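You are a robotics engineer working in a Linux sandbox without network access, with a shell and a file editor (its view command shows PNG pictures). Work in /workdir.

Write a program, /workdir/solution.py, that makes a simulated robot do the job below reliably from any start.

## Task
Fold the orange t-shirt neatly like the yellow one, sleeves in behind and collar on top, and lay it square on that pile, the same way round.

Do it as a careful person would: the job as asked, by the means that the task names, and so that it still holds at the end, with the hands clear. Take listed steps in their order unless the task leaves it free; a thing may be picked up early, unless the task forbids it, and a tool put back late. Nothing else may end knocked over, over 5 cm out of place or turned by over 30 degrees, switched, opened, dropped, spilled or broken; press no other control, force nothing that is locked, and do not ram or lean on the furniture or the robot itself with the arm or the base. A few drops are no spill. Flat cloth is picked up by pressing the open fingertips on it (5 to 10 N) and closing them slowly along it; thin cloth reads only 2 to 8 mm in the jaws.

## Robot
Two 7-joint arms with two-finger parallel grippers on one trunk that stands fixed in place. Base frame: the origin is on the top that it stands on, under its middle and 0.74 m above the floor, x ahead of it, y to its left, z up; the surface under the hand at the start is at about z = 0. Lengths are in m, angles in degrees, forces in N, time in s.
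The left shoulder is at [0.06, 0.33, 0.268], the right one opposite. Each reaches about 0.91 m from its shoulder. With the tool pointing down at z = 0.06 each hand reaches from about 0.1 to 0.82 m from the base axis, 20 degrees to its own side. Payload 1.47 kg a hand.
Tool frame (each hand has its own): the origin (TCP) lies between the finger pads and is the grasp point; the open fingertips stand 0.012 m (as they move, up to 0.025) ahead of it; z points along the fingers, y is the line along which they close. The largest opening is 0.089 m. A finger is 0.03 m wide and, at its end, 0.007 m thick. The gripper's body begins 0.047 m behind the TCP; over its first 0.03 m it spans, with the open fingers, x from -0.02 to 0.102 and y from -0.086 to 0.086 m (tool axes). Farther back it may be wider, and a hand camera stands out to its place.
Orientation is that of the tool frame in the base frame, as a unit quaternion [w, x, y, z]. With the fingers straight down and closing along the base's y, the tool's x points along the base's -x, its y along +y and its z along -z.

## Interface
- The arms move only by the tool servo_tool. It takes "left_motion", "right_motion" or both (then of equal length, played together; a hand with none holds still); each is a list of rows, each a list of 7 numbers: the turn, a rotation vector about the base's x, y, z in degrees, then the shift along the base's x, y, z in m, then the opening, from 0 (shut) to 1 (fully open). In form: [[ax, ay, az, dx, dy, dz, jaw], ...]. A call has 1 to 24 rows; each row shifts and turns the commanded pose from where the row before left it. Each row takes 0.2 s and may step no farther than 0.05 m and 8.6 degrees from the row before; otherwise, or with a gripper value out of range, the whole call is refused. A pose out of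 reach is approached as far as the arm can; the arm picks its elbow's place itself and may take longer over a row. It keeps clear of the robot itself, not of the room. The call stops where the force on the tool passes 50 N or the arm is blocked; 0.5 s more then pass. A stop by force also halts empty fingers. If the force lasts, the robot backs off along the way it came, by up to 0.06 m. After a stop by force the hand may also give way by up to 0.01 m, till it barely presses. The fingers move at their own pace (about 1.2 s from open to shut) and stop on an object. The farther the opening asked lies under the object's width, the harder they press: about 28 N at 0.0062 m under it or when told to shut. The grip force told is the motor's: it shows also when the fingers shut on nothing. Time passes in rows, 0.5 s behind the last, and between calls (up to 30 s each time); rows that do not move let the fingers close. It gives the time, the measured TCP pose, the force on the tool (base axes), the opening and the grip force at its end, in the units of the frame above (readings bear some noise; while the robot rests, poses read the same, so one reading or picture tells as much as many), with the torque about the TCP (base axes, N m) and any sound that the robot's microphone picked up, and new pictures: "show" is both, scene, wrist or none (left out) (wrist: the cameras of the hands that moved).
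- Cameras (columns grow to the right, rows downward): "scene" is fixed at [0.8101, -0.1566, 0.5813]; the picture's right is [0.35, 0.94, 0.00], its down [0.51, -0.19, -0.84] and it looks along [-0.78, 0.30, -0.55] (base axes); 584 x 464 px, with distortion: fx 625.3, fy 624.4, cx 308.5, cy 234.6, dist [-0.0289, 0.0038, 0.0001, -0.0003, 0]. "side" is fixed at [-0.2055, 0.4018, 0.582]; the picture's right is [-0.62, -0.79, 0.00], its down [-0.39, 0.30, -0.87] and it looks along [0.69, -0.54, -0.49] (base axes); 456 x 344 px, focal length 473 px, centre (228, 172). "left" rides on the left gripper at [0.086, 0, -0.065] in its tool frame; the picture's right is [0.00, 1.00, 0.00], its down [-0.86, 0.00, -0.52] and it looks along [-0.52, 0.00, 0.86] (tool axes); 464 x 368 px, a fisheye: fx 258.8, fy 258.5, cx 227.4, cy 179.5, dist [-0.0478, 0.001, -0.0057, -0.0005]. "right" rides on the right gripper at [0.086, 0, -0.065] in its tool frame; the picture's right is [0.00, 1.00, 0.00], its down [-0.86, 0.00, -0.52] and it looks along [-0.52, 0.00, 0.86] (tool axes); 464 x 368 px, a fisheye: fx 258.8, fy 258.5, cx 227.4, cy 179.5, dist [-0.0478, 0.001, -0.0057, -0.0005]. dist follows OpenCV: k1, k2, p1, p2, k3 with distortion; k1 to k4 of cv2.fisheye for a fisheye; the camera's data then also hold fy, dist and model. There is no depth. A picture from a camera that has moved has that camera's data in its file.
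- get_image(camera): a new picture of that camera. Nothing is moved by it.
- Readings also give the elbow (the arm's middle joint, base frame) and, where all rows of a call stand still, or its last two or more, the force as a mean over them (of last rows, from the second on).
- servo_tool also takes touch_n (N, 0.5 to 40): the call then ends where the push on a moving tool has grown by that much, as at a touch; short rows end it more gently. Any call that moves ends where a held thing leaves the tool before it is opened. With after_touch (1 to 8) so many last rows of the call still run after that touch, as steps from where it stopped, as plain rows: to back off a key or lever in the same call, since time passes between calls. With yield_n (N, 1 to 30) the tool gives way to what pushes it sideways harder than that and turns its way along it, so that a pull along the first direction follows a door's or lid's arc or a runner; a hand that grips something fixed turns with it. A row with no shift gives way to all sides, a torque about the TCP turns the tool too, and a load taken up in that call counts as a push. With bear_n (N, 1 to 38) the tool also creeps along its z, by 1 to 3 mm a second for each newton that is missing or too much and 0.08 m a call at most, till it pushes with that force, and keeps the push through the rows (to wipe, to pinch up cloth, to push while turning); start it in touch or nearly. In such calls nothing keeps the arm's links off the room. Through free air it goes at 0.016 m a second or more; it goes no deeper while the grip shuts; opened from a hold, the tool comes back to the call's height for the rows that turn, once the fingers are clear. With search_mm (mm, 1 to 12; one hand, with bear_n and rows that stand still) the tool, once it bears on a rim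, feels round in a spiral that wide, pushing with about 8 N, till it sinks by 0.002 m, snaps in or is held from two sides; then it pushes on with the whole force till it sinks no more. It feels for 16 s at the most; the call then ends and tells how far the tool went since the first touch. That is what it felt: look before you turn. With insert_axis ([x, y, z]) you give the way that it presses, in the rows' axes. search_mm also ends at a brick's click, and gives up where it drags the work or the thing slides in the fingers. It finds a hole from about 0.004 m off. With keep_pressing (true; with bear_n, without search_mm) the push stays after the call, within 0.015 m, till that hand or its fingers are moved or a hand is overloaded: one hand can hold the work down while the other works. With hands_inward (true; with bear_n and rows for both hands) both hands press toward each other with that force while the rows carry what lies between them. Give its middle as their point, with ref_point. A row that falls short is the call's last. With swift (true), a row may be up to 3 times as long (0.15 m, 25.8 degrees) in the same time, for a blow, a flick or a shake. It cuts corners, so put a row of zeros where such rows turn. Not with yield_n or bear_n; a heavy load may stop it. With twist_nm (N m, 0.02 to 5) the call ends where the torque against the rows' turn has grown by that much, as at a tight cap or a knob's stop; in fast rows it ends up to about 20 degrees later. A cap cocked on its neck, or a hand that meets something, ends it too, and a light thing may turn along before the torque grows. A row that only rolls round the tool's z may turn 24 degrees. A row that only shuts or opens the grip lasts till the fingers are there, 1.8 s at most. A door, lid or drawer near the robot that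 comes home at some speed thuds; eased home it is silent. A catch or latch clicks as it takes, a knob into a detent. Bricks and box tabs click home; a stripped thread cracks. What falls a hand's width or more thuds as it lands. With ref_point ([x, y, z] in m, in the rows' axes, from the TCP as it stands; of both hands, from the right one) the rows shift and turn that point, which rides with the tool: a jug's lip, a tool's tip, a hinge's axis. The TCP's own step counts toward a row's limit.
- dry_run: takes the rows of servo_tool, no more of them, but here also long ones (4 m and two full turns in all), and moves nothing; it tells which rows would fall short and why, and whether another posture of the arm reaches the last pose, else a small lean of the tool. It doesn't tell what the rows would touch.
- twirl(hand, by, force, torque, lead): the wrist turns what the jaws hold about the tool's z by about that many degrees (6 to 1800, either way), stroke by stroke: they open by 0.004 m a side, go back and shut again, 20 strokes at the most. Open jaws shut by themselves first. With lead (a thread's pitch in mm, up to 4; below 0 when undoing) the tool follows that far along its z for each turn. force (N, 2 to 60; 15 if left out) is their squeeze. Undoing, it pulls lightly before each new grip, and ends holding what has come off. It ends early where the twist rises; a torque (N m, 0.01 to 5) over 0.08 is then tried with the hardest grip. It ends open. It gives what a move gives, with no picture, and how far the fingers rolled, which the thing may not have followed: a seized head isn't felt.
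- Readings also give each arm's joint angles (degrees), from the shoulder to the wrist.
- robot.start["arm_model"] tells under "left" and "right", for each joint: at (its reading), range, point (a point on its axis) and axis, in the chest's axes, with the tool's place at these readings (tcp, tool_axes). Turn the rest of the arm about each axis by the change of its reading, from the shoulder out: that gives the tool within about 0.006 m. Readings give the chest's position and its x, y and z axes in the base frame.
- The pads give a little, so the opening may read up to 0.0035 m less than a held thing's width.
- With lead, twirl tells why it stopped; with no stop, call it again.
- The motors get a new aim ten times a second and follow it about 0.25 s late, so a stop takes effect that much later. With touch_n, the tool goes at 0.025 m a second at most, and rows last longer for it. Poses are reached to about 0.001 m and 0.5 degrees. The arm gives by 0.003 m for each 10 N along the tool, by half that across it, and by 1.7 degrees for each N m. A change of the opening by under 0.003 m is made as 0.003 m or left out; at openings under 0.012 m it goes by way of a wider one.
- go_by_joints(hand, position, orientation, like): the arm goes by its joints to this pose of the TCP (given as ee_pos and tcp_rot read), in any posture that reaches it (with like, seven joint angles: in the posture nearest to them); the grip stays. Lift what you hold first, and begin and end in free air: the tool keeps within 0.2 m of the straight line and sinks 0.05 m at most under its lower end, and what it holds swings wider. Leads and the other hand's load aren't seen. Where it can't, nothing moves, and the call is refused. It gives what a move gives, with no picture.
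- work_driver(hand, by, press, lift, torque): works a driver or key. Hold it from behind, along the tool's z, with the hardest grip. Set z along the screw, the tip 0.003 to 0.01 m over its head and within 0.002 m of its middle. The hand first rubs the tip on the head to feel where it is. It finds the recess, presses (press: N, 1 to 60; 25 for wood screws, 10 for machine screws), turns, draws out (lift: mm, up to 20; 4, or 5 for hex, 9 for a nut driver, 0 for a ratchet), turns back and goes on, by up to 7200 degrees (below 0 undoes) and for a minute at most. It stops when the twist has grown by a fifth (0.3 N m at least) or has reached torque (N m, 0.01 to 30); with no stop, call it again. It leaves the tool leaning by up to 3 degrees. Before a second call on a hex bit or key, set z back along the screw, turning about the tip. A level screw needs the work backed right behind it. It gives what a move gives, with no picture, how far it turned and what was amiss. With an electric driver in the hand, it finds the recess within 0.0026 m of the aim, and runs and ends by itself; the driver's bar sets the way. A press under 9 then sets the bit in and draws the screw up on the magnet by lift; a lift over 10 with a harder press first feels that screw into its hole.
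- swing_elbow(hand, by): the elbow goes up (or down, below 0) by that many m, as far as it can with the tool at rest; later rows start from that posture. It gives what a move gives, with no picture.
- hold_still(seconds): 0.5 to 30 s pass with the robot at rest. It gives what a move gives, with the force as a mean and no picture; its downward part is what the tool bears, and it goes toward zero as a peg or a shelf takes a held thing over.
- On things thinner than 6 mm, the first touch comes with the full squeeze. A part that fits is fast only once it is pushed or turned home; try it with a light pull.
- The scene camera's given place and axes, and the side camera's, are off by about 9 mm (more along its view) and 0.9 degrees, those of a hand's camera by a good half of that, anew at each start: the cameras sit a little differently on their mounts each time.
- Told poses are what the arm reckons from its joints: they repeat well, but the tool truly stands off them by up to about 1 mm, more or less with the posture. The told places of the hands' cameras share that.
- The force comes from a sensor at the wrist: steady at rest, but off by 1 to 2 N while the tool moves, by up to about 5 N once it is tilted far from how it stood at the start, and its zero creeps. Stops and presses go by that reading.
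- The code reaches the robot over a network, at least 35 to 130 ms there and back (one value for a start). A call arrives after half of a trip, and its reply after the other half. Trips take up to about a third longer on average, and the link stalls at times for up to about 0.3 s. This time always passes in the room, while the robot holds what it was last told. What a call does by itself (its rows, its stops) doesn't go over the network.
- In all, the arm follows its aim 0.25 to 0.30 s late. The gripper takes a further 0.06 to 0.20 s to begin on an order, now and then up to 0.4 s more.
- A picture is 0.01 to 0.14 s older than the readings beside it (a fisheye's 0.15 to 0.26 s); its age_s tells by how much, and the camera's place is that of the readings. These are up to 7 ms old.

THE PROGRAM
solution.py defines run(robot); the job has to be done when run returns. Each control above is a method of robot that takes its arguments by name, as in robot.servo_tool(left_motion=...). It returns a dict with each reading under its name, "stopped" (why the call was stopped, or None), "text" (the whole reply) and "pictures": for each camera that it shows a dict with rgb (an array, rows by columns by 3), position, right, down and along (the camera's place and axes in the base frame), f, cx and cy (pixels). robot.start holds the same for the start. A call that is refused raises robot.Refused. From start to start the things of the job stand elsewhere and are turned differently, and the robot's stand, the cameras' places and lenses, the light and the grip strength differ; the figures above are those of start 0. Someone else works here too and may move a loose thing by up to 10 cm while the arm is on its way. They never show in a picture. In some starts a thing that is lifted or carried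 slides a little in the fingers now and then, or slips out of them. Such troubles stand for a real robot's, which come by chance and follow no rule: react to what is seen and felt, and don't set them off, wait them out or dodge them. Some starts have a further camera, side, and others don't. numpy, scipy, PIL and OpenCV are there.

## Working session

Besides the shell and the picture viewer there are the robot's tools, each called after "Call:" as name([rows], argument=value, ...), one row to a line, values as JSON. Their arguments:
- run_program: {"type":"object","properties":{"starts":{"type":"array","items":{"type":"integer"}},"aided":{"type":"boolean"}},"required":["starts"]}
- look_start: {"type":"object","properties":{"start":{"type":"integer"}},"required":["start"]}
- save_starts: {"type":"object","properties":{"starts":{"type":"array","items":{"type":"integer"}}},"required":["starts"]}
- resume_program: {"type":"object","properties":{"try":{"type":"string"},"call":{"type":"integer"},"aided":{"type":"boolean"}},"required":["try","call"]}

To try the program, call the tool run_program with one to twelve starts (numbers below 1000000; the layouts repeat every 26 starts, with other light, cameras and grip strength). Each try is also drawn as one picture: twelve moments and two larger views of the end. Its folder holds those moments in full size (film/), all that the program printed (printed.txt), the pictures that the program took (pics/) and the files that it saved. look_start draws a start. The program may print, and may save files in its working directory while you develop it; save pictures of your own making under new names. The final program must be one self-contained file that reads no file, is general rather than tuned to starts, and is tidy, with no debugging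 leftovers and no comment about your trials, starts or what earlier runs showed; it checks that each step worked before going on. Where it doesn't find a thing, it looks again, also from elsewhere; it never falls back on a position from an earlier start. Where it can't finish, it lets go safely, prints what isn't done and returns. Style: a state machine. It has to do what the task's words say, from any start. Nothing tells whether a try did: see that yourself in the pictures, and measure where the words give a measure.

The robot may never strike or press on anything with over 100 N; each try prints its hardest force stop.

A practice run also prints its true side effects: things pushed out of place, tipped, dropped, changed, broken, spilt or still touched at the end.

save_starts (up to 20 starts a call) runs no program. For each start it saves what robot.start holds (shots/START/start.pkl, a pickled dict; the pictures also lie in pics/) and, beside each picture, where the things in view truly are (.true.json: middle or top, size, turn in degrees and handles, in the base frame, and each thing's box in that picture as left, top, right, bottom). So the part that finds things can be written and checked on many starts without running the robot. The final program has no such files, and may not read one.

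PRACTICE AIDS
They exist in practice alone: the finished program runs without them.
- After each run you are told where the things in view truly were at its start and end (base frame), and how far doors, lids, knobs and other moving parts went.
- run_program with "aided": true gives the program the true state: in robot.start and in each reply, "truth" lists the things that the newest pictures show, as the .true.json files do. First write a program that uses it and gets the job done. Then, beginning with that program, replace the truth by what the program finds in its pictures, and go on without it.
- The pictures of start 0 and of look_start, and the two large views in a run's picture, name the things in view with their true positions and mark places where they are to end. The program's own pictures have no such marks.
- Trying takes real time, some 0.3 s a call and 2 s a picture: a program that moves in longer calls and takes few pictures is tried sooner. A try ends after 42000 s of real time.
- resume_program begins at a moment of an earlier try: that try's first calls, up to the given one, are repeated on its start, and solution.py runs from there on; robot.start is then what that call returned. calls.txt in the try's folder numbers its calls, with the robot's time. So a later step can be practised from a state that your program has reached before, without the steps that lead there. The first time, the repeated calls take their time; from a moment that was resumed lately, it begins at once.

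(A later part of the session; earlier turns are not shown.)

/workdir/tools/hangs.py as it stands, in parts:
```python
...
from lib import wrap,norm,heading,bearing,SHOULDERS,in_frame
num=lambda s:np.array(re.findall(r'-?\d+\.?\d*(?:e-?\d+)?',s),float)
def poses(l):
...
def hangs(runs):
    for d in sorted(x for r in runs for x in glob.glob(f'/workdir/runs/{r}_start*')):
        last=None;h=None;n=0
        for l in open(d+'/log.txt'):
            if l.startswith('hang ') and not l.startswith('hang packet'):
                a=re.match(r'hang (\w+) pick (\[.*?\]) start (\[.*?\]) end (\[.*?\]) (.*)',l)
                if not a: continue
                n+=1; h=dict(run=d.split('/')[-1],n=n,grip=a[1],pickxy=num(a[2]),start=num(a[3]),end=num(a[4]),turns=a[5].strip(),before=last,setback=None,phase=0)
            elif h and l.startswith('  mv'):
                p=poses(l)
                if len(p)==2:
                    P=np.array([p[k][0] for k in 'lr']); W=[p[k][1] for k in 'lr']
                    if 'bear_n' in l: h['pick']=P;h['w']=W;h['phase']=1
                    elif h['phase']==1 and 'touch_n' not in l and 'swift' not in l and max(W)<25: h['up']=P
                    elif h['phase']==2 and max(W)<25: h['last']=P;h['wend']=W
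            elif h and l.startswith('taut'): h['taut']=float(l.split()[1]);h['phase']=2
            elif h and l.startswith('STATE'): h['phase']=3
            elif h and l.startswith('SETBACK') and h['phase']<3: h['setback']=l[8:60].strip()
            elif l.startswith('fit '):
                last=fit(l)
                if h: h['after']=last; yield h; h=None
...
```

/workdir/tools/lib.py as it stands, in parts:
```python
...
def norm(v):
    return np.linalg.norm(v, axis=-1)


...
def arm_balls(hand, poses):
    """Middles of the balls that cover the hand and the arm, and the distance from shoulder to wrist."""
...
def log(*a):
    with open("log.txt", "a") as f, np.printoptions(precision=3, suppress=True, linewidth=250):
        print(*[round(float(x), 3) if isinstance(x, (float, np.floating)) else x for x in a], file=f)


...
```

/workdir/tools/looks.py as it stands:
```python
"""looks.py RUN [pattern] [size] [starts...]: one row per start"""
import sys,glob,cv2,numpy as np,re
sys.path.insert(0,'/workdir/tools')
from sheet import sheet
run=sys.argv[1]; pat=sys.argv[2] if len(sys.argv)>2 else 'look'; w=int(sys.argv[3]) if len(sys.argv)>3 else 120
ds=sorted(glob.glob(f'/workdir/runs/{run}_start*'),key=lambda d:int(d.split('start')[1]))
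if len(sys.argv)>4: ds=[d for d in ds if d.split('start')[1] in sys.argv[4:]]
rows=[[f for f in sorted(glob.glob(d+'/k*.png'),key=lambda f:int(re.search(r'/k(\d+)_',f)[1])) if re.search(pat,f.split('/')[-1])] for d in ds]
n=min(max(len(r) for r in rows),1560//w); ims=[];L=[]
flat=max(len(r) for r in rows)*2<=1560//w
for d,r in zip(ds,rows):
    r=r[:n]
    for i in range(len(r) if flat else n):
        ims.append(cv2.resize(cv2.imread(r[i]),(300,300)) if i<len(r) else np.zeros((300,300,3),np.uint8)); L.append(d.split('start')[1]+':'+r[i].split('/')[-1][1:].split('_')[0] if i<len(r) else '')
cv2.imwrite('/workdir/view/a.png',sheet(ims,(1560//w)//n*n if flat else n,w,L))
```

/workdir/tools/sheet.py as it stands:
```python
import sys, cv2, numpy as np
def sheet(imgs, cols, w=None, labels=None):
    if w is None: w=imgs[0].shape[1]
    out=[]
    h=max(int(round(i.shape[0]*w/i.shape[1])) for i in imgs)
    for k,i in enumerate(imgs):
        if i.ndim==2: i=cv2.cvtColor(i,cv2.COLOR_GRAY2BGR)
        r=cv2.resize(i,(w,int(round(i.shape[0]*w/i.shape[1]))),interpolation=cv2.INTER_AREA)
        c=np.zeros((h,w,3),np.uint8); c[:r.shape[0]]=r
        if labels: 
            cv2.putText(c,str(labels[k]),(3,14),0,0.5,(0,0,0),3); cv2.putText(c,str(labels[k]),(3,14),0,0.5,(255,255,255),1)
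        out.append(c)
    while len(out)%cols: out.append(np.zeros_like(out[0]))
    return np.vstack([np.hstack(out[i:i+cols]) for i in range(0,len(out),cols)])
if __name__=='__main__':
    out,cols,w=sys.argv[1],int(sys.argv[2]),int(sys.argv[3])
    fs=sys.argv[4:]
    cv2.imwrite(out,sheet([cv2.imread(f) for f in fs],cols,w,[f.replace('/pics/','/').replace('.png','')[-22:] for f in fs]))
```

View /workdir/view/a.png

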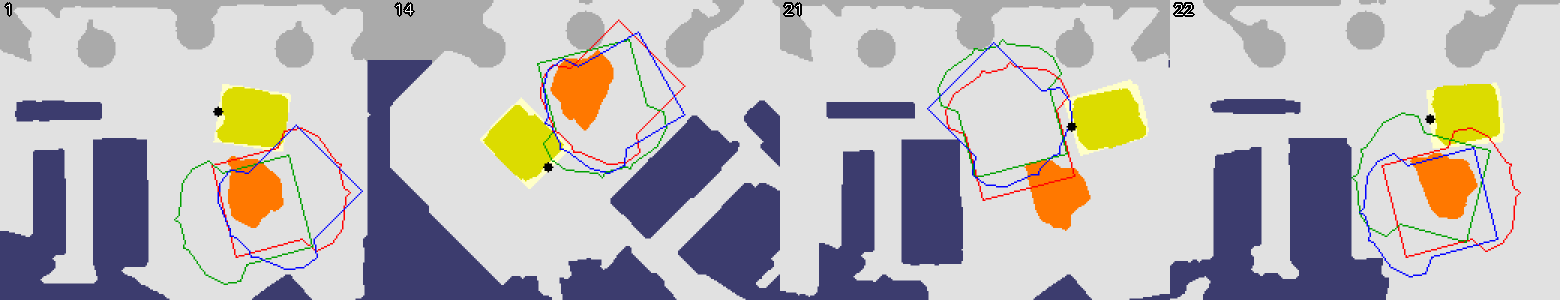

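```bash
cd /workdir && python tools/hangs.py 029 hem,edge,tips,shoulders 230 229 | cut -c1-175; python tools/looks.py 029 look 150 230
```

```text
29_229  1 tips b0.18 tilt  14   8 /  6   4 /  3  20 tw   5   1 /  1   1 out   1  20 w[5.9 7. ] t0.178 -> 0.34 1.00 0.996 c0.65 s 0 d err   41  287 -168 
29_229  2 edge b0.34 tilt  11   2 /  5  12 /  -   - tw -18 -30 /  -   - out   -   - w[2.2 1.1] t0.000 -> 0.43 0.96 1.005 c0.79 s 0 d err   10  -21   -5 the cloth slipped from 
29_229  3 tips b0.43 tilt   0   0 /  0  13 / 29   8 tw   0   0 /  5   6 out  27  -6 w[3.7 4.8] t0.203 -> 0.29 0.99 1.008 c0.46 s 0 d err  -49  238  169 
29_229  4 edge b0.29 tilt  21  14 / 16  30 / 20  14 tw  16  20 / 17  15 out -17  14 w[2.2 5.6] t0.095 -> 0.55 1.01 0.997 c0.86 s 1 d err  114  348 -141 
29_229  5 edge b0.55 tilt  23  14 / 71  49 / 11   8 tw -21  -6 / -1  -2 out  -7  -7 w[6.3 5.9] t0.125 -> 0.66 1.00 0.920 c0.96 s 2 d err -154  116   81 
29_229  6 hem b0.66 tilt   4  33 /  9   6 /  2  24 tw  26  35 /  0   1 out  -0  24 w[2.2 1.9] t0.147 -> 0.92 0.99 1.023 c0.98 s 7 d err   -1  -14    1 
29_229  7 hem b0.92 tilt   6  27 / 18   4 /  5  27 tw   1  19 /  0  12 out  -5  27 w[3.  1.9] t0.153 -> 0.66 0.94 1.013 c0.94 s12 d err  -70  -73    7 
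29_229  8 edge b0.66 tilt  16  19 / 11   8 /  2  17 tw  14  19 / -1   1 out   0  16 w[3.3 3. ] t0.149 -> 0.51 0.98 0.987 c0.88 s 0 U err   79  336 -152 
29_229  9 edge b0.51 tilt  31  12 / 25   4 /  6  16 tw -13  13 /  1   2 out  -1  10 w[3.3 3.7] t0.152 -> 0.84 0.97 1.018 c0.96 s 0 U err -177  150   96 
29_229 10 hem b0.84 tilt   2  30 / 14  19 /  1  19 tw   8  37 /  0  -1 out   0  19 w[5.2 1.9] t0.148 -> 0.67 0.94 1.040 c0.94 s51 d err   86  -71   -7 
29_229 11 edge b0.67 tilt   4  21 /  -   - /  -   - tw   0   6 /  -   - out   -   - w[2.2 0. ] t0.000 -> 0.61 0.95 1.035 c0.85 s19 d err   78  -51   -7 the fingers caught no c
29_229 12 edge b0.61 tilt  17   3 / 24   3 /  7  13 tw   7  -0 / -3  -2 out  -6  12 w[4.1 2.2] t0.151 -> 0.43 0.94 0.934 c0.77 s 1 U err  -49  380  156 stopped in row 12 (righ
29_229 13 tips b0.31 tilt   7   8 / 14   1 /  9  37 tw  -8  10 /  3   3 out  -8  28 w[4.4 4.8] t0.167 -> 0.15 0.99 1.006 c0.23 s 0 d err -128   92  136 
29_229 14 edge b0.15 tilt  12  33 / 54  55 / 12   6 tw   2  18 / -1  -2 out  -8  -5 w[4.8 5.2] t0.144 -> 0.28 1.02 0.999 c0.42 s 0 d err -125  166  131 
29_229 15 edge b0.28 tilt   5  33 / 74  48 / 14   4 tw  -0  28 / -2  -2 out  -6  -1 w[4.8 4.8] t0.147 -> 0.46 1.03 0.953 c0.80 s 0 U err    2   -8   -1 
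29_229 16 tips b0.46 tilt  19  33 /  2   5 / 25  31 tw  -7  38 / 23 -20 out -25  -3 w[3.  4.8] t0.197 -> 0.38 0.97 1.004 c0.45 s 0 d err   -2  249 -178 
29_229 17 edge b0.38 tilt  19  18 / 15  41 / 16  30 tw  12  13 /  8   5 out  16  -5 w[4.4 4.1] t0.096 -> 0.11 1.00 0.991 c0.15 s 0 d err  108  577  134 stopped in row 3 (right
29_229 18 tips b0.11 tilt  25  29 /  4  11 /  2  42 tw -41  48 /  4   5 out  -1   2 w[6.7 6.3] t0.090 -> 0.32 0.95 0.982 c0.61 s 0 U err   91  235 -153 
29_229 19 edge b0.32 tilt   3  27 / 17  40 / 34  21 tw  20  35 / -9   9 out  15  19 w[2.2 3.3] t0.149 -> 0.45 0.95 0.953 c0.86 s14 U err -201  117   72 
29_229 20 edge b0.45 tilt  21  17 / 57  67 /  6  10 tw   5  -9 / -1  -1 out  -0  -6 w[3.7 3.3] t0.142 -> 0.67 0.97 1.004 c0.93 s 4 U err   29  371 -163 
29_229 21 tips b0.67 tilt   4  20 /  2   1 / 19  23 tw   6   4 / 11  -8 out -13  -6 w[4.4 4.8] t0.206 -> 0.43 1.03 0.961 c0.43 s 0 U err  -22  248  165 a hand fell short
29_229 22 tips b0.43 tilt  16  33 / 19  11 / 10  39 tw   7 -50 /  2   5 out -10  20 w[5.6 3. ] t0.180 -> 0.34 1.01 1.009 c0.54 s 0 U err    5  272  178 
29_229 23 edge b0.34 tilt  11  33 /  -   - /  -   - tw  -6  44 /  -   - out   -   - w[3.3 0. ] t0.000 -> 0.43 1.04 0.989 c0.54 s 0 U err -195   16   56 the fingers caught no c
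29_229 24 edge b0.43 tilt  11  33 /  -   - /  -   - tw  -5  45 /  -   - out   -   - w[5.6 0. ] t0.000 -> 0.38 1.03 0.998 c0.55 s 0 U err -197  -12   45 the fingers caught no c
29_229 25 tips b0.23 tilt   0   5 /  0  11 / 24  51 tw   0   3 / 19 -14 out -24  10 w[4.4 6.3] t0.181 -> 0.23 1.02 1.005 c0.33 s 0 U err   14  225 -171 
29_229 26 edge b0.23 tilt  19  15 / 18  39 / 29  12 tw   6  11 /  4  14 out   9  -5 w[3.  4.1] t0.119 -> 0.45 1.00 0.958 c0.81 s 0 d err  -21   -4   -1 
29_229 27 edge b0.45 tilt  19   5 / 14  40 /  -   - tw   2  -2 /  -   - out   -   - w[3.7 2.2] t0.000 -> 0.12 1.00 0.991 c0.23 s 0 d err   30  310  -11 stopped in row 12 (righ
29_229 28 tips b0.12 tilt  21  23 /  2   9 /  8  38 tw   1  34 /  1   4 out  -8  28 w[3.  5.9] t0.180 -> 0.32 0.98 0.963 c0.46 s 0 d err -130  191  142 
29_230  1 tips b0.18 tilt   8  22 / 16  15 / 20  20 tw   4   2 / 16   2 out -15  15 w[4.4 6.3] t0.135 -> 0.38 0.94 0.992 c0.74 s 0 d err   53  307 -160 
29_230  2 edge b0.38 tilt   4   4 / 57  59 /  6   7 tw   0   0 / -0  -0 out  -0   0 w[4.4 4.1] t0.137 -> 0.92 1.01 0.994 c0.98 s25 d err   -7  -15    0 
29_230  3 hem b0.92 tilt   0   1 / 54  38 / 20  52 tw  -0  -0 / 31  33 out   9   9 w[5.2 3.7] t0.152 -> 0.88 0.99 0.995 c0.98 s29 d err    7  -23   -1 
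29_230  4 shou b0.88 tilt   8  33 / 50  29 / 16  53 tw  14  20 / -3  -1 out   7 -24 w[4.8 3.3] t0.135 -> 0.70 0.97 0.996 c0.94 s35 U err   10  341 -178 
29_230  5 hem b0.70 tilt   2  33 / 69  22 / 17  37 tw   2  16 /  9  -9 out   0 -19 w[4.8 4.8] t0.142 -> 0.42 1.01 0.968 c0.83 s 9 d err -102  -56    9 
29_230  6 edge b0.42 tilt   5  33 / 40  94 / 27   8 tw  12  30 / -3  -4 out  -0  -8 w[2.2 3.7] t0.134 -> 0.79 0.95 1.014 c0.97 s28 d err   51  369 -158 stopped in row 17 (righ
29_230  7 hem b0.79 tilt   3  33 /  -   - /  -   - tw   5  30 /  -   - out   -   - w[2.2 0. ] t0.000 -> 0.78 0.97 1.006 c0.96 s25 d err  -74  -68   22 the fingers caught no cl
29_230  8 tips b0.32 tilt  22  33 / 13   2 /  3  17 tw -29  39 / -0   2 out  -3  16 w[5.9 5.9] t0.182 -> 0.20 0.99 0.993 c0.36 s 0 d err  -96  226  150 
29_230  9 edge b0.20 tilt   1   1 / 33 102 /  -   - tw   0   0 /  -   - out   -   - w[4.4 3.3] t0.000 -> 0.18 0.98 0.963 c0.34 s 0 d err -118  248   56 stopped in row 2 (right
29_230 10 tips b0.18 tilt  23  33 / 60  38 / 15  54 tw  -3  77 / -3  -6 out   5 -30 w[4.4 4.8] t0.188 -> 0.35 0.99 1.013 c0.53 s 0 d err   26  292 -174 
29_230 11 edge b0.35 tilt  13  33 / 56  64 / 23  18 tw  17  15 /  7   6 out -23 -12 w[2.2 4.1] t0.088 -> 0.46 0.98 1.031 c0.82 s 5 U err   41  -21   -2 
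29_230 12 tips b0.46 tilt  20  33 /  2  14 / 29   7 tw   3  22 /  4   5 out  27  -7 w[5.2 4.4] t0.213 -> 0.32 0.95 0.989 c0.49 s 0 d err  -17  265  170 
29_230 13 edge b0.32 tilt   6   5 /  -   - /  -   - tw  -0   2 /  -   - out   -   - w[0.  3.3] t0.000 -> 0.27 0.94 1.017 c0.47 s 3 d err  -32    3 -150 the fingers caught no c
29_230 14 edge b0.27 tilt   4   4 / 65  64 /  9  12 tw   1   1 / -1  -1 out  -3   9 w[2.2 4.8] t0.141 -> 0.54 0.95 0.974 c0.90 s 0 U err   49  -23   -8 
29_230 15 hem b0.54 tilt   3   2 / 35  96 / 17  32 tw  -0  -0 / -3   0 out   2 -31 w[4.1 3.3] t0.139 -> 0.80 0.99 1.000 c0.96 s21 d err   45  354 -163 
29_230 16 hem b0.80 tilt   7  33 /  -   - /  -   - tw  -5  35 /  -   - out   -   - w[2.2 0. ] t0.000 -> 0.79 0.99 0.999 c0.96 s21 d err  -49  -23   17 the fingers caught no cl
29_230 17 hem b0.79 tilt   5  32 /  -   - /  -   - tw  -0  36 /  -   - out   -   - w[5.2 0. ] t0.000 -> 0.78 0.99 1.002 c0.96 s20 d err  -67  -20   47 the fingers caught no cl
29_230 18 tips b0.30 tilt   6  28 /  6  13 / 17   9 tw   7  19 /  1   4 out  16   3 w[5.2 3.7] t0.142 -> 0.78 0.97 1.004 c0.95 s 0 d err   49  -78   -4 
29_230 19 hem b0.78 tilt  25   4 / 54  16 / 15  49 tw  -4   4 / 15  21 out  10 -43 w[3.3 4.1] t0.148 -> 0.93 0.99 1.019 c0.98 s16 d err   11  -22   -3 
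29_230 20 tips b0.36 tilt   1  20 / 60  43 / 16  52 tw  -2  25 / -5  13 out   4 -13 w[5.2 4.4] t0.205 -> 0.11 1.04 0.966 c0.35 s 4 d err   32  227 -171 
29_230 21 tips b0.11 tilt  14  33 / 53  31 / 14  55 tw  -5  47 / -5  -5 out   3 -30 w[5.9 3. ] t0.181 -> 0.43 0.95 1.014 c0.48 s 0 U err   16  227 -174 
29_230 22 edge b0.43 tilt  17  34 / 35  98 / 17  31 tw -29  32 / -4  -1 out   5 -31 w[4.1 4.4] t0.142 -> 0.27 1.00 1.037 c0.38 s 0 d err   12   35  -16 the cloth slipped from 
29_230 23 tips b0.16 tilt   7  10 / 16   1 /  7  25 tw   0  -3 / -2   0 out  -0  24 w[4.8 4.8] t0.175 -> 0.59 0.96 0.962 c0.93 s20 U err  218  120  -81 
29_230 24 edge b0.59 tilt  12  17 / 18  70 / 10  18 tw  21  12 / 10  13 out  -8   9 w[3.7 3.7] t0.099 -> 0.48 0.94 0.994 c0.84 s 1 U err  -99  363  150 
29_230 25 edge b0.48 tilt   1  33 / 53  63 /  6   9 tw  -2  20 / -1   0 out  -0   1 w[4.1 4.4] t0.140 -> 0.69 0.97 0.961 c0.93 s21 U err  169  117  -82 
29_230 26 tips b0.69 tilt   0   0 / 67  39 / 14  54 tw   0   0 / -6  -7 out   4 -31 w[4.4 6.3] t0.217 -> 0.30 1.00 0.990 c0.54 s 0 d err  -46  276  162 
```

View /workdir/view/a.png

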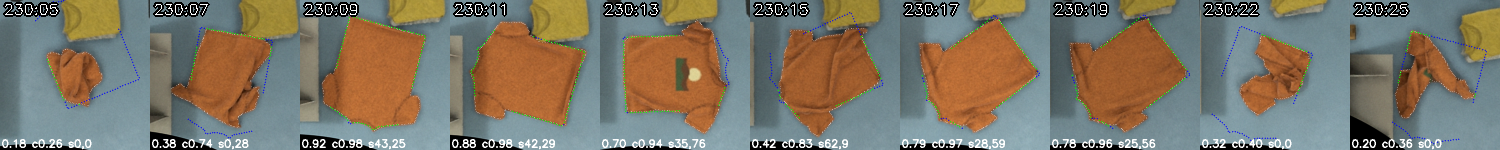

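```bash
cd /workdir && cat tools/looks.py tools/sheet.py; ls runs/029_start229/k*look* | wc -l; python - <<'EOF'
import sys,glob,cv2; sys.path.insert(0,'tools')
from sheet import sheet
import re
f=sorted(glob.glob('runs/029_start229/k*look*'),key=lambda f:int(re.search(r'/k(\d+)',f)[1]))
ims=[cv2.imread(x) for x in f[:24]]
cv2.imwrite('view/a.png',sheet(ims,8,195,list(range(len(ims)))))
EOF
```

```text
"""looks.py RUN [pattern] [size] [starts...]: one row per start"""
import sys,glob,cv2,numpy as np,re
sys.path.insert(0,'/workdir/tools')
from sheet import sheet
run=sys.argv[1]; pat=sys.argv[2] if len(sys.argv)>2 else 'look'; w=int(sys.argv[3]) if len(sys.argv)>3 else 120
ds=sorted(glob.glob(f'/workdir/runs/{run}_start*'),key=lambda d:int(d.split('start')[1]))
if len(sys.argv)>4: ds=[d for d in ds if d.split('start')[1] in sys.argv[4:]]
rows=[[f for f in sorted(glob.glob(d+'/k*.png'),key=lambda f:int(re.search(r'/k(\d+)_',f)[1])) if re.search(pat,f.split('/')[-1])] for d in ds]
n=min(max(len(r) for r in rows),1560//w); ims=[];L=[]
flat=max(len(r) for r in rows)*2<=1560//w
for d,r in zip(ds,rows):
    r=r[:n]
    for i in range(len(r) if flat else n):
        ims.append(cv2.resize(cv2.imread(r[i]),(300,300)) if i<len(r) else np.zeros((300,300,3),np.uint8)); L.append(d.split('start')[1]+':'+r[i].split('/')[-1][1:].split('_')[0] if i<len(r) else '')
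cv2.imwrite('/workdir/view/a.png',sheet(ims,(1560//w)//n*n if flat else n,w,L))
import sys, cv2, numpy as np
def sheet(imgs, cols, w=None, labels=None):
    if w is None: w=imgs[0].shape[1]
    out=[]
    h=max(int(round(i.shape[0]*w/i.shape[1])) for i in imgs)
    for k,i in enumerate(imgs):
        if i.ndim==2: i=cv2.cvtColor(i,cv2.COLOR_GRAY2BGR)
        r=cv2.resize(i,(w,int(round(i.shape[0]*w/i.shape[1]))),interpolation=cv2.INTER_AREA)
        c=np.zeros((h,w,3),np.uint8); c[:r.shape[0]]=r
        if labels: 
            cv2.putText(c,str(labels[k]),(3,14),0,0.5,(0,0,0),3); cv2.putText(c,str(labels[k]),(3,14),0,0.5,(255,255,255),1)
        out.append(c)
    while len(out)%cols: out.append(np.zeros_like(out[0]))
    return np.vstack([np.hstack(out[i:i+cols]) for i in range(0,len(out),cols)])
if __name__=='__main__':
    out,cols,w=sys.argv[1],int(sys.argv[2]),int(sys.argv[3])
    fs=sys.argv[4:]
    cv2.imwrite(out,sheet([cv2.imread(f) for f in fs],cols,w,[f.replace('/pics/','/').replace('.png','')[-22:] for f in fs]))
31
```

View /workdir/view/a.png

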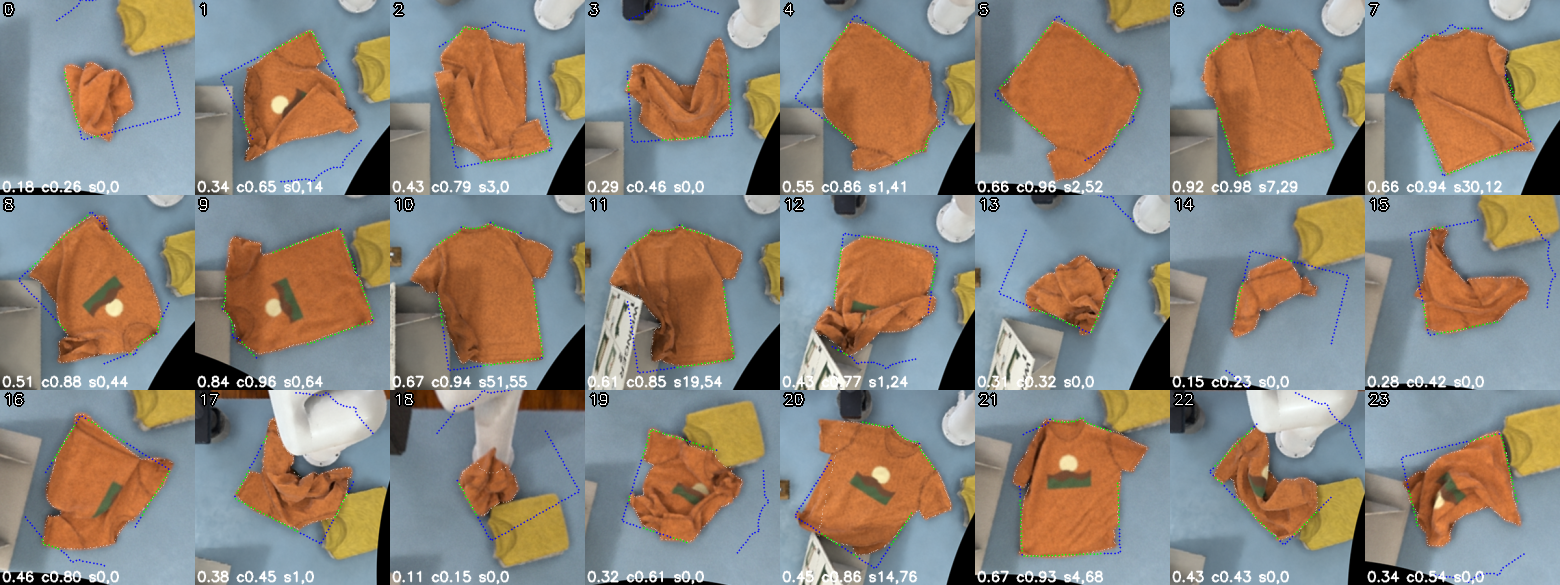

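```bash
cd /workdir && awk '/^hang /{n++} n==7||n==10' runs/029_start229/log.txt | grep -v "swift\|pic\|STATE\|joints" | sed 's/ e\[[^]]*\] j\[[^]]*\]//g' | cut -c1-220 | head -50
```

```text
  mv t=407  touch_n | l [468, 286, 31, 108, 2, -6] f[0, 0, 0] w35.5 | r [547, 21, 34, 126, 16, -22] f[1, 0, 0] w35.2
  mv t=414  bear_n | l [469, 285, 28, 108, 2, -6] f[-2, 0, 8] w3.0 | r [551, 20, 30, 126, 16, -22] f[0, 0, 7] w1.9
  mv t=419  | l [54, 203, 499, 105, 0, 18] f[0, 0, 1] w1.9 | r [128, -67, 495, 113, -2, 3] f[0, 0, 0] w1.9
  mv t=421  touch_n | l [51, 213, 499, 105, 0, 18] f[0, -1, 1] w1.9 | r [130, -76, 495, 113, -2, 3] f[0, 1, 0] w1.9
taut 0.153
  mv t=425  | l [459, 320, 40, 106, 0, -5] f[0, -1, 0] w1.9 | r [538, 38, 43, 118, 8, -26] f[1, 0, 0] w1.9
  mv t=426  | l [459, 320, 40, 106, 0, -4] f[0, 0, 0] w31.1 | r [538, 37, 43, 118, 8, -26] f[1, 0, 0] w30.7
  mv t=428  | l [488, 328, 111, 106, 0, -4] f[0, 0, 0] w31.1 | r [566, 45, 113, 118, 8, -25] f[0, 0, 0] w30.7
fit [  0.55    0.264 201.528] [0.94  1.013] 0.659 0.942 [29.72 12.04] print False [0.9 0.6 0.4 0.1 0.9 0.4 0.8 0.9] foldcost 251.252
choose [[82, 144], [85, 103], [85, 2], [94, 2]]
dry right hand would fall short: row 11, 12 (row 11: the arm would meet the other arm; short by 0.092 m and 0.0 degrees; no clear posture reaches the last pose from here; it does with the tool turned by [7.0, 11.0, 7.0] 
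dry right hand would fall short: row 11, 12, 13, 14 (row 11: the arm would meet the other arm; short by 0.116 m and 0.0 degrees; no clear posture reaches the last pose from here; it does with the tool turned by [7.0, 11.
  mv t=593  touch_n | l [488, 376, 71, 27, 2, 1] f[0, 0, 0] w35.5 | r [234, 286, 73, 236, 16, 25] f[0, 0, 0] w35.5
  mv t=596  touch_n | l [488, 376, 34, 27, 2, 1] f[0, 0, 0] w35.5
  mv t=598  touch_n | r [235, 286, 35, 236, 16, 25] f[0, 0, 0] w35.5
  mv t=609  bear_n | l [491, 376, 28, 27, 2, 1] f[0, -1, 7] w5.2 | r [238, 291, 31, 236, 17, 25] f[0, -1, 8] w1.9
  mv t=615  | l [96, 203, 498, 97, -4, 15] f[-1, -1, 1] w4.8 | r [141, -64, 496, 273, -20, 9] f[0, 2, 0] w1.5
  mv t=616  | l [52, 174, 497, 104, 5, 13] f[0, -1, 0] w4.8 | r [134, -86, 495, 279, -18, 5] f[0, 2, 0] w1.5
  mv t=618  touch_n | l [48, 185, 497, 104, 5, 13] f[0, -3, 0] w4.8 | r [137, -96, 495, 279, -18, 5] f[-1, 4, 0] w1.5
taut 0.148
  mv t=622  | l [461, 295, 41, 105, -1, 0] f[1, -4, 0] w4.8 | r [535, 12, 44, 284, 2, -19] f[-1, 4, 0] w1.5
  mv t=624  | l [462, 294, 41, 105, -1, 0] f[0, 0, 0] w30.7 | r [537, 9, 43, 284, 3, -20] f[1, 0, 0] w30.7
  mv t=625  | l [490, 304, 111, 106, -1, 0] f[0, 0, 0] w30.7 | r [567, 17, 113, 284, 3, -19] f[0, 1, 0] w30.7
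pile [0.286 0.438] -75.984 0.181 0.215 z 0.041 ends [  0 111] fill 0.989 [0.009 0.004 0.003 0.003]
fit [  0.589   0.088 187.722] [0.94 1.04] 0.673 0.935 [51.36 54.88] print False [0.3 0.8 0.8 0.7 0.9 0.9 0.4 1. ] foldcost 179.448
choose [[63, 2], [73, 125]]
```

```bash
cd /workdir && ls runs/029_start229 | grep -v "^k[0-9]\|^s[0-9]"; cat runs/029_start229/printed.txt | head; sed -n 1,5p runs/029_start229/calls.txt | cut -c1-200; awk '/^hang /{n++} n==7' runs/029_start229/log.txt | sed 's/ j\[[^]]*\]//g' | cut -c1-200 | sed -n 1,32p; python tools/hangs.py 029,026,025,024 hem | grep -v "fingers\|slipped\|stopped\|short" | awk '{for(i=1;i<=NF;i++) if($i=="err"){a=$(i+1);b=$(i+2)+18;c=$(i+3); d=sqrt(a*a+b*b); if(d>35 && c<25 && c>-25) print $1,$2,$4,a,b,c,d}}'
```

```text
calls.txt
film
film.png
log.txt
pics
printed.txt
solution.py
Not done: the shirt is not folded and not on the pile
1 1.1 s servo_tool
2 1.2 s dry_run
3 5.2 s servo_tool
4 8.7 s go_by_joints
5 11.9 s go_by_joints
hang hem pick [0.467 0.287 0.547 0.021] start [  0.092   0.069   0.46  105.      0.14 ] end [  0.498   0.178   0.04  105.      0.14 ] (0, 0)
  mv t=403  swift | l [467, 286, 82, 105, 2, -8] f[0, 0, 0] w35.5 e[12, 33, 56] | r [546, 20, 81, 116, 13, -27] f[1, 0, 0] w35.2 e[26, -20, 44]
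  mv t=407  touch_n | l [468, 286, 31, 108, 2, -6] f[0, 0, 0] w35.5 e[16, 34, 55] | r [547, 21, 34, 126, 16, -22] f[1, 0, 0] w35.2 e[27, -20, 44]
  mv t=414  bear_n | l [469, 285, 28, 108, 2, -6] f[-2, 0, 8] w3.0 e[17, 34, 54] | r [551, 20, 30, 126, 16, -22] f[0, 0, 7] w1.9 e[27, -20, 44]
  mv t=419  | l [54, 203, 499, 105, 0, 18] f[0, 0, 1] w1.9 e[-17, 29, 46] | r [128, -67, 495, 113, -2, 3] f[0, 0, 0] w1.9 e[-6, -38, 53]
  mv t=421  touch_n | l [51, 213, 499, 105, 0, 18] f[0, -1, 1] w1.9 e[-17, 30, 45] | r [130, -76, 495, 113, -2, 3] f[0, 1, 0] w1.9 e[-7, -38, 53]
taut 0.153
  mv t=425  | l [459, 320, 40, 106, 0, -5] f[0, -1, 0] w1.9 e[15, 34, 55] | r [538, 38, 43, 118, 8, -26] f[1, 0, 0] w1.9 e[28, -19, 41]
  mv t=426  | l [459, 320, 40, 106, 0, -4] f[0, 0, 0] w31.1 e[15, 34, 55] | r [538, 37, 43, 118, 8, -26] f[1, 0, 0] w30.7 e[28, -19, 41]
  mv t=428  | l [488, 328, 111, 106, 0, -4] f[0, 0, 0] w31.1 e[12, 34, 56] | r [566, 45, 113, 118, 8, -25] f[0, 0, 0] w30.7 e[27, -18, 41]
STATE inspect 427.9
  mv t=431  swift | l [319, 183, 492, 151, 11, -6] f[0, 0, 0] w88.4 e[-9, 26, 52] | r [318, -184, 493, 209, 11, 6] f[0, 0, 0] w88.8 e[-8, -34, 53]
  mv t=433  swift | l [360, 431, 492, 199, 16, 5] f[0, 0, 0] w88.4 e[-4, 24, 53] | r [360, -430, 492, 162, 16, -5] f[0, 0, 0] w88.8 e[-7, -31, 53]
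  pic 24 room
  mv t=436  swift | l [306, 501, 400, 215, 0, 0] f[0, 0, 0] w88.4 e[-2, 24, 54] | r [329, 133, 493, 240, 9, 15] f[0, 0, 0] w88.8 e[11, -27, 56]
  pic 25 look
fit [  0.55    0.264 201.528] [0.94  1.013] 0.659 0.942 [29.72 12.04] print False [0.9 0.6 0.4 0.1 0.9 0.4 0.8 0.9] foldcost 251.252
STATE spread 436.1
choose [[82, 144], [85, 103], [85, 2], [94, 2]]
  mv t=441  swift | l [306, 502, 400, 215, 0, 0] f[0, 0, 0] w88.4 e[-2, 25, 54] | r [306, -503, 400, 145, 0, 0] f[0, 0, 0] w88.8 e[-5, -30, 54]
  mv t=444  joints | r [306, -502, 400, 233, 0, 0] f[0, 0, 0] w88.8 e[-3, -27, 54]
24_132 4 b0.34 -54 -2 3 54.037
24_136 10 b0.30 -52 -4 -1 52.1536
24_136 12 b0.35 -46 2 -3 46.0435
24_140 5 b0.65 -32 -37 1 48.9183
25_172 2 b0.53 -50 -71 -1 86.8389
26_203 5 b0.85 -40 -9 1 41
29_229 7 b0.92 -70 -55 7 89.0225
29_229 10 b0.84 86 -53 -7 101.02
29_230 5 b0.70 -102 -38 9 108.849
```

```bash
cd /workdir && awk '$2>425 && $2<440 || $2>622 && $2<640' runs/029_start229/calls.txt | tr '\n' ';'; ls runs/029_start229/pics | sed -n 60,140p | tr '\n' ' '; cat tools/pics.py
```

```text
254 426.5 s servo_tool;255 427.9 s servo_tool;256 428.0 s dry_run;257 430.9 s servo_tool;258 431.0 s get_image;259 431.1 s get_image;260 431.2 s dry_run;261 433.1 s servo_tool;262 433.3 s get_image;263 433.4 s get_image;264 433.8 s dry_run;265 436.1 s servo_tool;266 436.2 s get_image;267 438.8 s dry_run;349 623.5 s servo_tool;350 625.1 s servo_tool;351 625.2 s dry_run;352 628.0 s servo_tool;353 628.0 s get_image;354 628.1 s get_image;355 628.2 s dry_run;356 630.2 s servo_tool;357 633.9 s go_by_joints;358 634.0 s dry_run;359 636.0 s servo_tool;360 636.0 s get_image;361 636.1 s get_image;362 636.5 s dry_run;363 637.7 s servo_tool;364 637.7 s get_image;1007_left.png 1010_right.json 1010_right.png 102_left.json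 102_left.png 1031_left.json 1031_left.png 1032_right.json 1032_right.png 1035_left.json 1035_left.png 1036_right.json 1036_right.png 1039_right.json 1039_right.png 103_right.json 103_right.png 106_left.json 106_left.png 1099_left.json 1099_left.png 1100_right.json 1100_right.png 1103_left.json 1103_left.png 1104_right.json 1104_right.png 1107_left.json 1107_left.png 110_right.json 110_right.png 126_left.json 126_left.png 127_right.json 127_right.png 130_left.json 130_left.png 131_right.json 131_right.png 134_left.json 134_left.png 137_right.json 137_right.png 157_left.json 157_left.png 158_right.json 158_right.png 161_left.json 161_left.png 162_right.json 162_right.png 165_left.json 165_left.png 168_right.json 168_right.png 189_left.json 189_left.png 190_right.json 190_right.png 193_left.json 193_left.png 194_right.json 194_right.png 197_left.json 197_left.png 200_right.json 200_right.png 226_left.json 226_left.png 227_right.json 227_right.png 231_left.json 231_left.png 232_right.json 232_right.png 235_left.json 235_left.png 238_left.json 238_left.png 261_left.json 261_left.png import json,glob,cv2,numpy as np,os
def load(f):
    f=f.replace('.png','').replace('.json','')
    d=json.load(open(f+'.json'))
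    p={k:(np.array(v) if isinstance(v,list) else v) for k,v in d.items()}
    p['rgb']=cv2.imread(f+'.png')[...,::-1].copy()
    return p
```

```bash
cd /workdir && ls runs/029_start229/pics/*.png | sed 's/.*\///; s/.png//' | sort -n | awk -F_ '$1>250 && $1<410' | tr '\n' ' '; python tools/sheet.py view/a.png 4 390 $(ls runs/029_start229/pics/*.png | awk -F/ '{split($NF,a,"_"); if(a[1]+0>255 && a[1]+0<275 || a[1]+0>350 && a[1]+0<372) print}' | sort -t/ -k4 -n | head -12)
```

```text
261_left 262_right 268_left 269_right 272_left 275_right 295_left 296_right 299_left 300_right 303_right 321_left 322_right 325_left 326_right 329_left 332_right 358_left 359_right 362_left 363_right 367_left 396_left 397_right 403_left 404_right 407_left 
```

View /workdir/view/a.png

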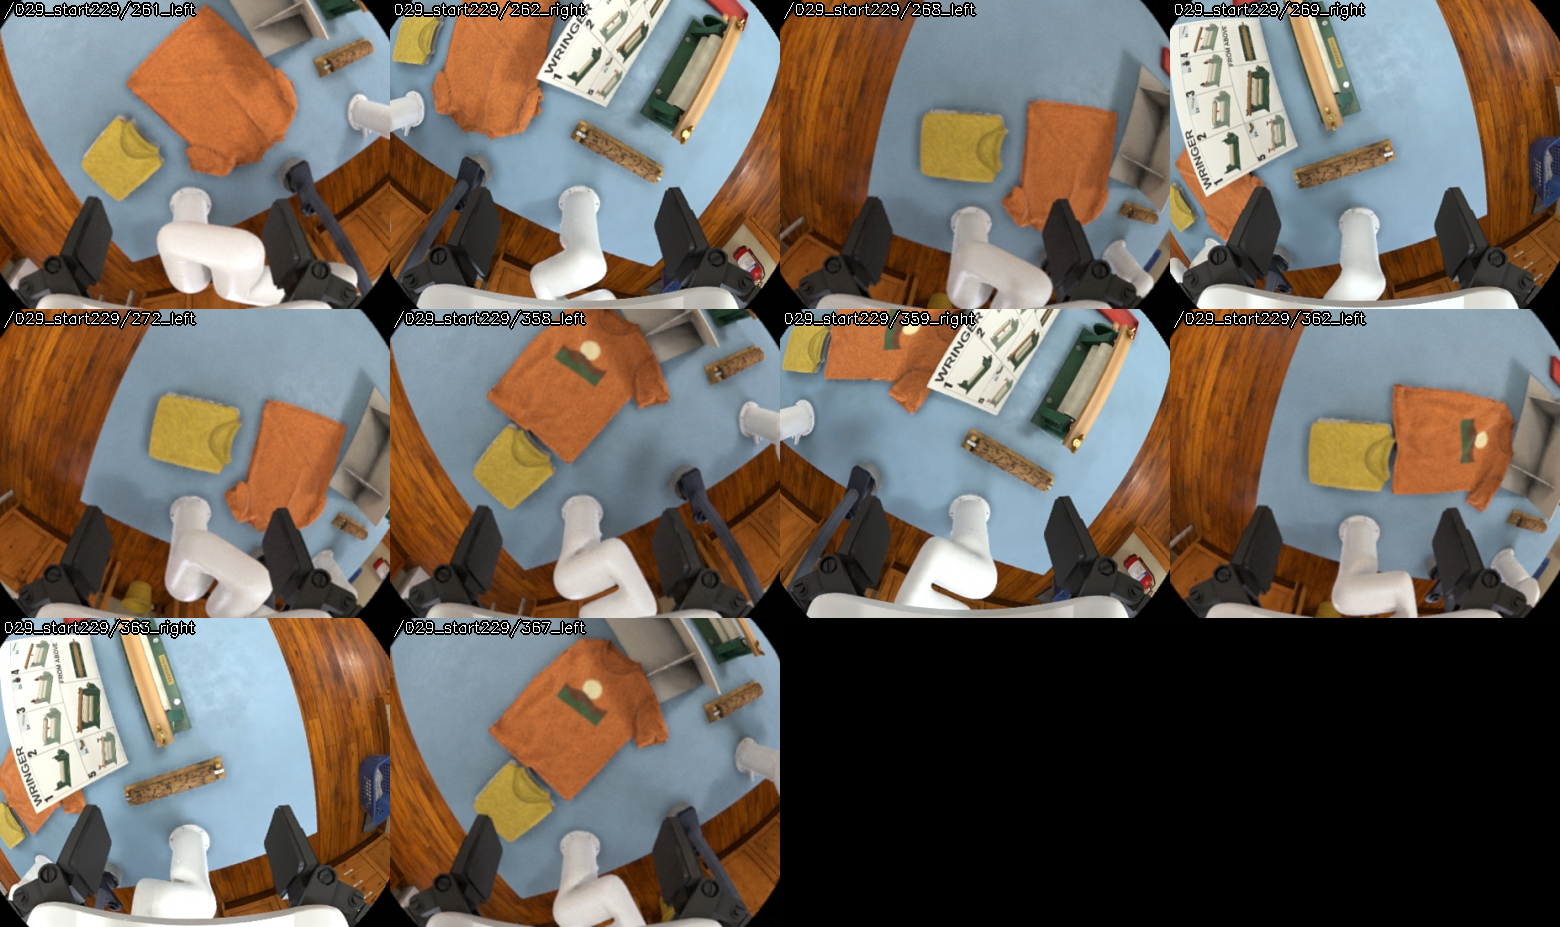

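```bash
cd /workdir/runs/029_start229/pics && python /workdir/tools/sheet.py /workdir/view/a.png 4 390 295_left.png 296_right.png 299_left.png 303_right.png 396_left.png 397_right.png 403_left.png 407_left.png
```

```text
(no output)
```

View /workdir/view/a.png

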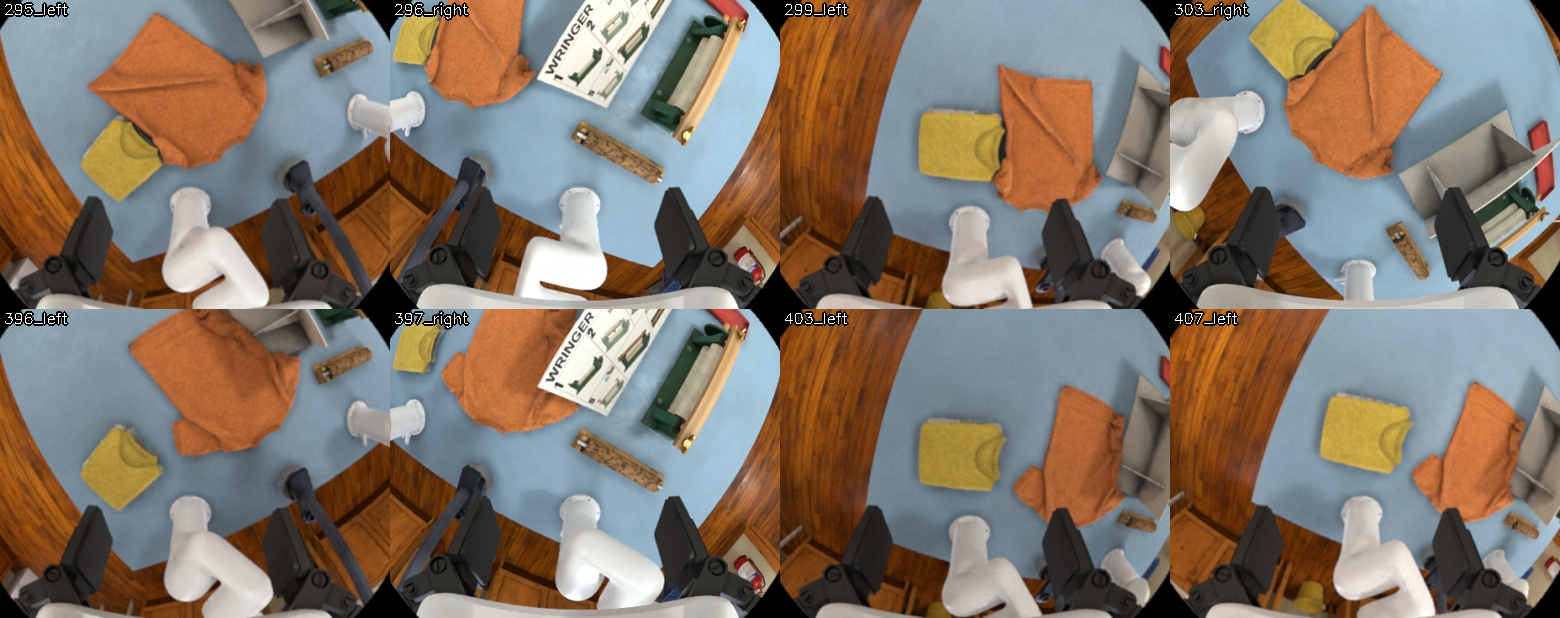

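```bash
cd /workdir && cat > tools/pinches.py <<'EOF'
"""all pinches: pitch, stretch, force, height, width"""
import re,glob,sys,numpy as np
sys.path.insert(0,'/workdir/tools')
from lib import *
num=lambda s:np.array(re.findall(r'-?\d+\.?\d*(?:e-?\d+)?',s),float)
R=[]
for d in sorted(x for r in sys.argv[1].split(',') for x in glob.glob(f'/workdir/runs/{r}_start*')):
    st='';prev={};kind=''
    for l in open(d+'/log.txt'):
        if l.startswith('STATE'): st=l.split()[1];kind=''
        if l.startswith('hang '): kind=l.split()[1]
        if l.startswith('  mv'):
            for h,p,f,w,j in re.findall(r'\| ([lr]) (\[[^\]]*\]) f(\[[^\]]*\]) w([\d.]+) e\[[^\]]*\] j(\[[^\]]*\])',l):
                p=num(p);f=num(f);j=num(j)
                if 'bear_n' in l:
                    P=np.r_[p[:3]/1000,p[3:]]; i='lr'.index(h)
                    R.append((d.split('/')[-1],kind or st,h,norm(p[4:]),arm_balls(i,P[None])[1][0],j[3],prev[h][0][2],prev[h][1][2],p[2],f[2],float(w),norm(p[:2]-prev[h][0][:2]),num(l.split()[1])[0]))
                prev[h]=(p,f)
A=np.array([r[3:] for r in R])
print(len(R),'misses',(A[:,7]<.9).sum())
for lo,hi in((0,10),(10,20),(20,28),(28,31.5),(31.5,50)):
    m=(A[:,0]>=lo)&(A[:,0]<hi); print('pitch',lo,hi,m.sum(),(A[m,7]<.9).sum())
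for lo,hi in((0,.55),(.55,.6),(.6,.62),(.62,.63),(.63,.7)):
    m=(A[:,1]>=lo)&(A[:,1]<hi); print('span',lo,hi,m.sum(),(A[m,7]<.9).sum())
for r in R:
    if r[10]<.9 : print(r[0][1:],r[1],r[2],'pitch %.0f span %.3f j4 %.0f touch z%.0f f%.0f -> z%.0f f%.0f w%.1f slide %.0f t%.0f'%r[3:])
EOF
python tools/pinches.py 029,026,025,024
```

```text
1304 misses 43
pitch 0 10 782 21
pitch 10 20 318 7
pitch 20 28 128 9
pitch 28 31.5 24 0
pitch 31.5 50 52 6
span 0 0.55 1157 40
span 0.55 0.6 54 1
span 0.6 0.62 37 0
span 0.62 0.63 25 0
span 0.63 0.7 31 2
24_start130 hem l pitch 4 span 0.170 j4 172 touch z32 f2 -> z29 f6 w0.0 slide 0 t454
24_start132 hem l pitch 4 span 0.176 j4 172 touch z30 f0 -> z27 f4 w0.5 slide 2 t412
24_start132 hem l pitch 4 span 0.175 j4 172 touch z30 f0 -> z27 f4 w0.0 slide 2 t455
24_start135 hem l pitch 0 span 0.288 j4 148 touch z70 f0 -> z68 f8 w0.0 slide 0 t497
24_start135 hem r pitch 0 span 0.193 j4 169 touch z70 f0 -> z57 f0 w0.0 slide 0 t497
24_start135 hem r pitch 0 span 0.193 j4 169 touch z70 f0 -> z59 f0 w0.0 slide 0 t524
24_start135 blind l pitch 24 span 0.479 j4 104 touch z73 f0 -> z67 f0 w0.0 slide 2 t584
24_start135 blind r pitch 17 span 0.225 j4 162 touch z72 f0 -> z67 f0 w0.0 slide 2 t584
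24_start135 blind l pitch 23 span 0.484 j4 103 touch z74 f0 -> z69 f0 w0.0 slide 2 t621
24_start135 blind r pitch 17 span 0.224 j4 161 touch z73 f0 -> z68 f0 w0.0 slide 1 t621
24_start136 hem l pitch 7 span 0.239 j4 160 touch z31 f1 -> z29 f5 w0.0 slide 1 t573
24_start136 hem l pitch 27 span 0.409 j4 125 touch z33 f2 -> z30 f7 w0.0 slide 1 t760
24_start138 halve r pitch 15 span 0.637 j4 43 touch z35 f0 -> z30 f7 w0.0 slide 3 t280
24_start140 hem r pitch 22 span 0.316 j4 145 touch z33 f0 -> z30 f7 w0.0 slide 3 t172
24_start140 hem r pitch 22 span 0.318 j4 145 touch z32 f1 -> z30 f7 w0.0 slide 3 t230
24_start149 hem l pitch 22 span 0.548 j4 88 touch z73 f-1 -> z65 f0 w0.0 slide 4 t489
24_start149 hem r pitch 10 span 0.167 j4 171 touch z72 f0 -> z65 f0 w0.0 slide 1 t489
24_start149 hem l pitch 22 span 0.543 j4 89 touch z73 f-1 -> z66 f0 w0.0 slide 2 t533
24_start149 hem r pitch 10 span 0.167 j4 171 touch z73 f0 -> z65 f-1 w0.0 slide 2 t533
25_start163 edge r pitch 4 span 0.236 j4 161 touch z31 f1 -> z27 f6 w0.0 slide 1 t217
25_start165 halve l pitch 0 span 0.229 j4 163 touch z32 f0 -> z26 f10 w0.0 slide 1 t262
25_start169 halve r pitch 0 span 0.343 j4 140 touch z32 f0 -> z26 f8 w0.4 slide 2 t664
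25_start180 halve l pitch 0 span 0.276 j4 153 touch z33 f0 -> z27 f7 w0.0 slide 1 t339
26_start182 hem l pitch 10 span 0.221 j4 164 touch z32 f0 -> z29 f9 w0.0 slide 2 t168
26_start183 edge r pitch 2 span 0.500 j4 101 touch z73 f3 -> z68 f8 w0.0 slide 0 t359
26_start185 halve r pitch 22 span 0.640 j4 37 touch z35 f-1 -> z28 f7 w0.0 slide 5 t681
26_start185 tow_strip l pitch 0 span 0.339 j4 141 touch z32 f0 -> z27 f8 w0.0 slide 2 t714
26_start185 tow_strip l pitch 0 span 0.342 j4 140 touch z32 f0 -> z27 f3 w0.0 slide 1 t732
26_start202 hem r pitch 1 span 0.315 j4 145 touch z40 f0 -> z29 f7 w0.0 slide 1 t535
29_start209 edge l pitch 32 span 0.163 j4 178 touch z65 f0 -> z33 f4 w0.0 slide 20 t862
29_start209 edge l pitch 6 span 0.260 j4 156 touch z67 f2 -> z66 f8 w0.0 slide 1 t1103
29_start209 edge r pitch 6 span 0.404 j4 126 touch z42 f2 -> z34 f1 w0.0 slide 1 t1103
29_start209 edge l pitch 7 span 0.265 j4 155 touch z68 f2 -> z62 f0 w0.0 slide 1 t1134
29_start209 edge r pitch 7 span 0.397 j4 128 touch z37 f2 -> z32 f1 w0.0 slide 1 t1134
29_start222 shoulders l pitch 14 span 0.442 j4 117 touch z67 f0 -> z52 f3 w0.0 slide 2 t314
29_start222 edge r pitch 6 span 0.169 j4 174 touch z30 f0 -> z28 f6 w0.0 slide 1 t1230
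29_start229 edge r pitch 21 span 0.240 j4 161 touch z62 f1 -> z28 f6 w0.0 slide 14 t698
29_start229 edge r pitch 33 span 0.498 j4 97 touch z70 f0 -> z65 f6 w0.0 slide 4 t1540
29_start229 edge r pitch 33 span 0.498 j4 99 touch z69 f1 -> z65 f7 w0.0 slide 4 t1581
29_start230 hem r pitch 33 span 0.580 j4 75 touch z69 f0 -> z30 f0 w0.0 slide 26 t465
29_start230 edge l pitch 6 span 0.263 j4 156 touch z60 f0 -> z26 f9 w0.0 slide 4 t849
29_start230 hem r pitch 33 span 0.529 j4 92 touch z69 f0 -> z65 f7 w0.0 slide 4 t1033
29_start230 hem r pitch 32 span 0.535 j4 91 touch z70 f0 -> z64 f7 w0.0 slide 8 t1075
```

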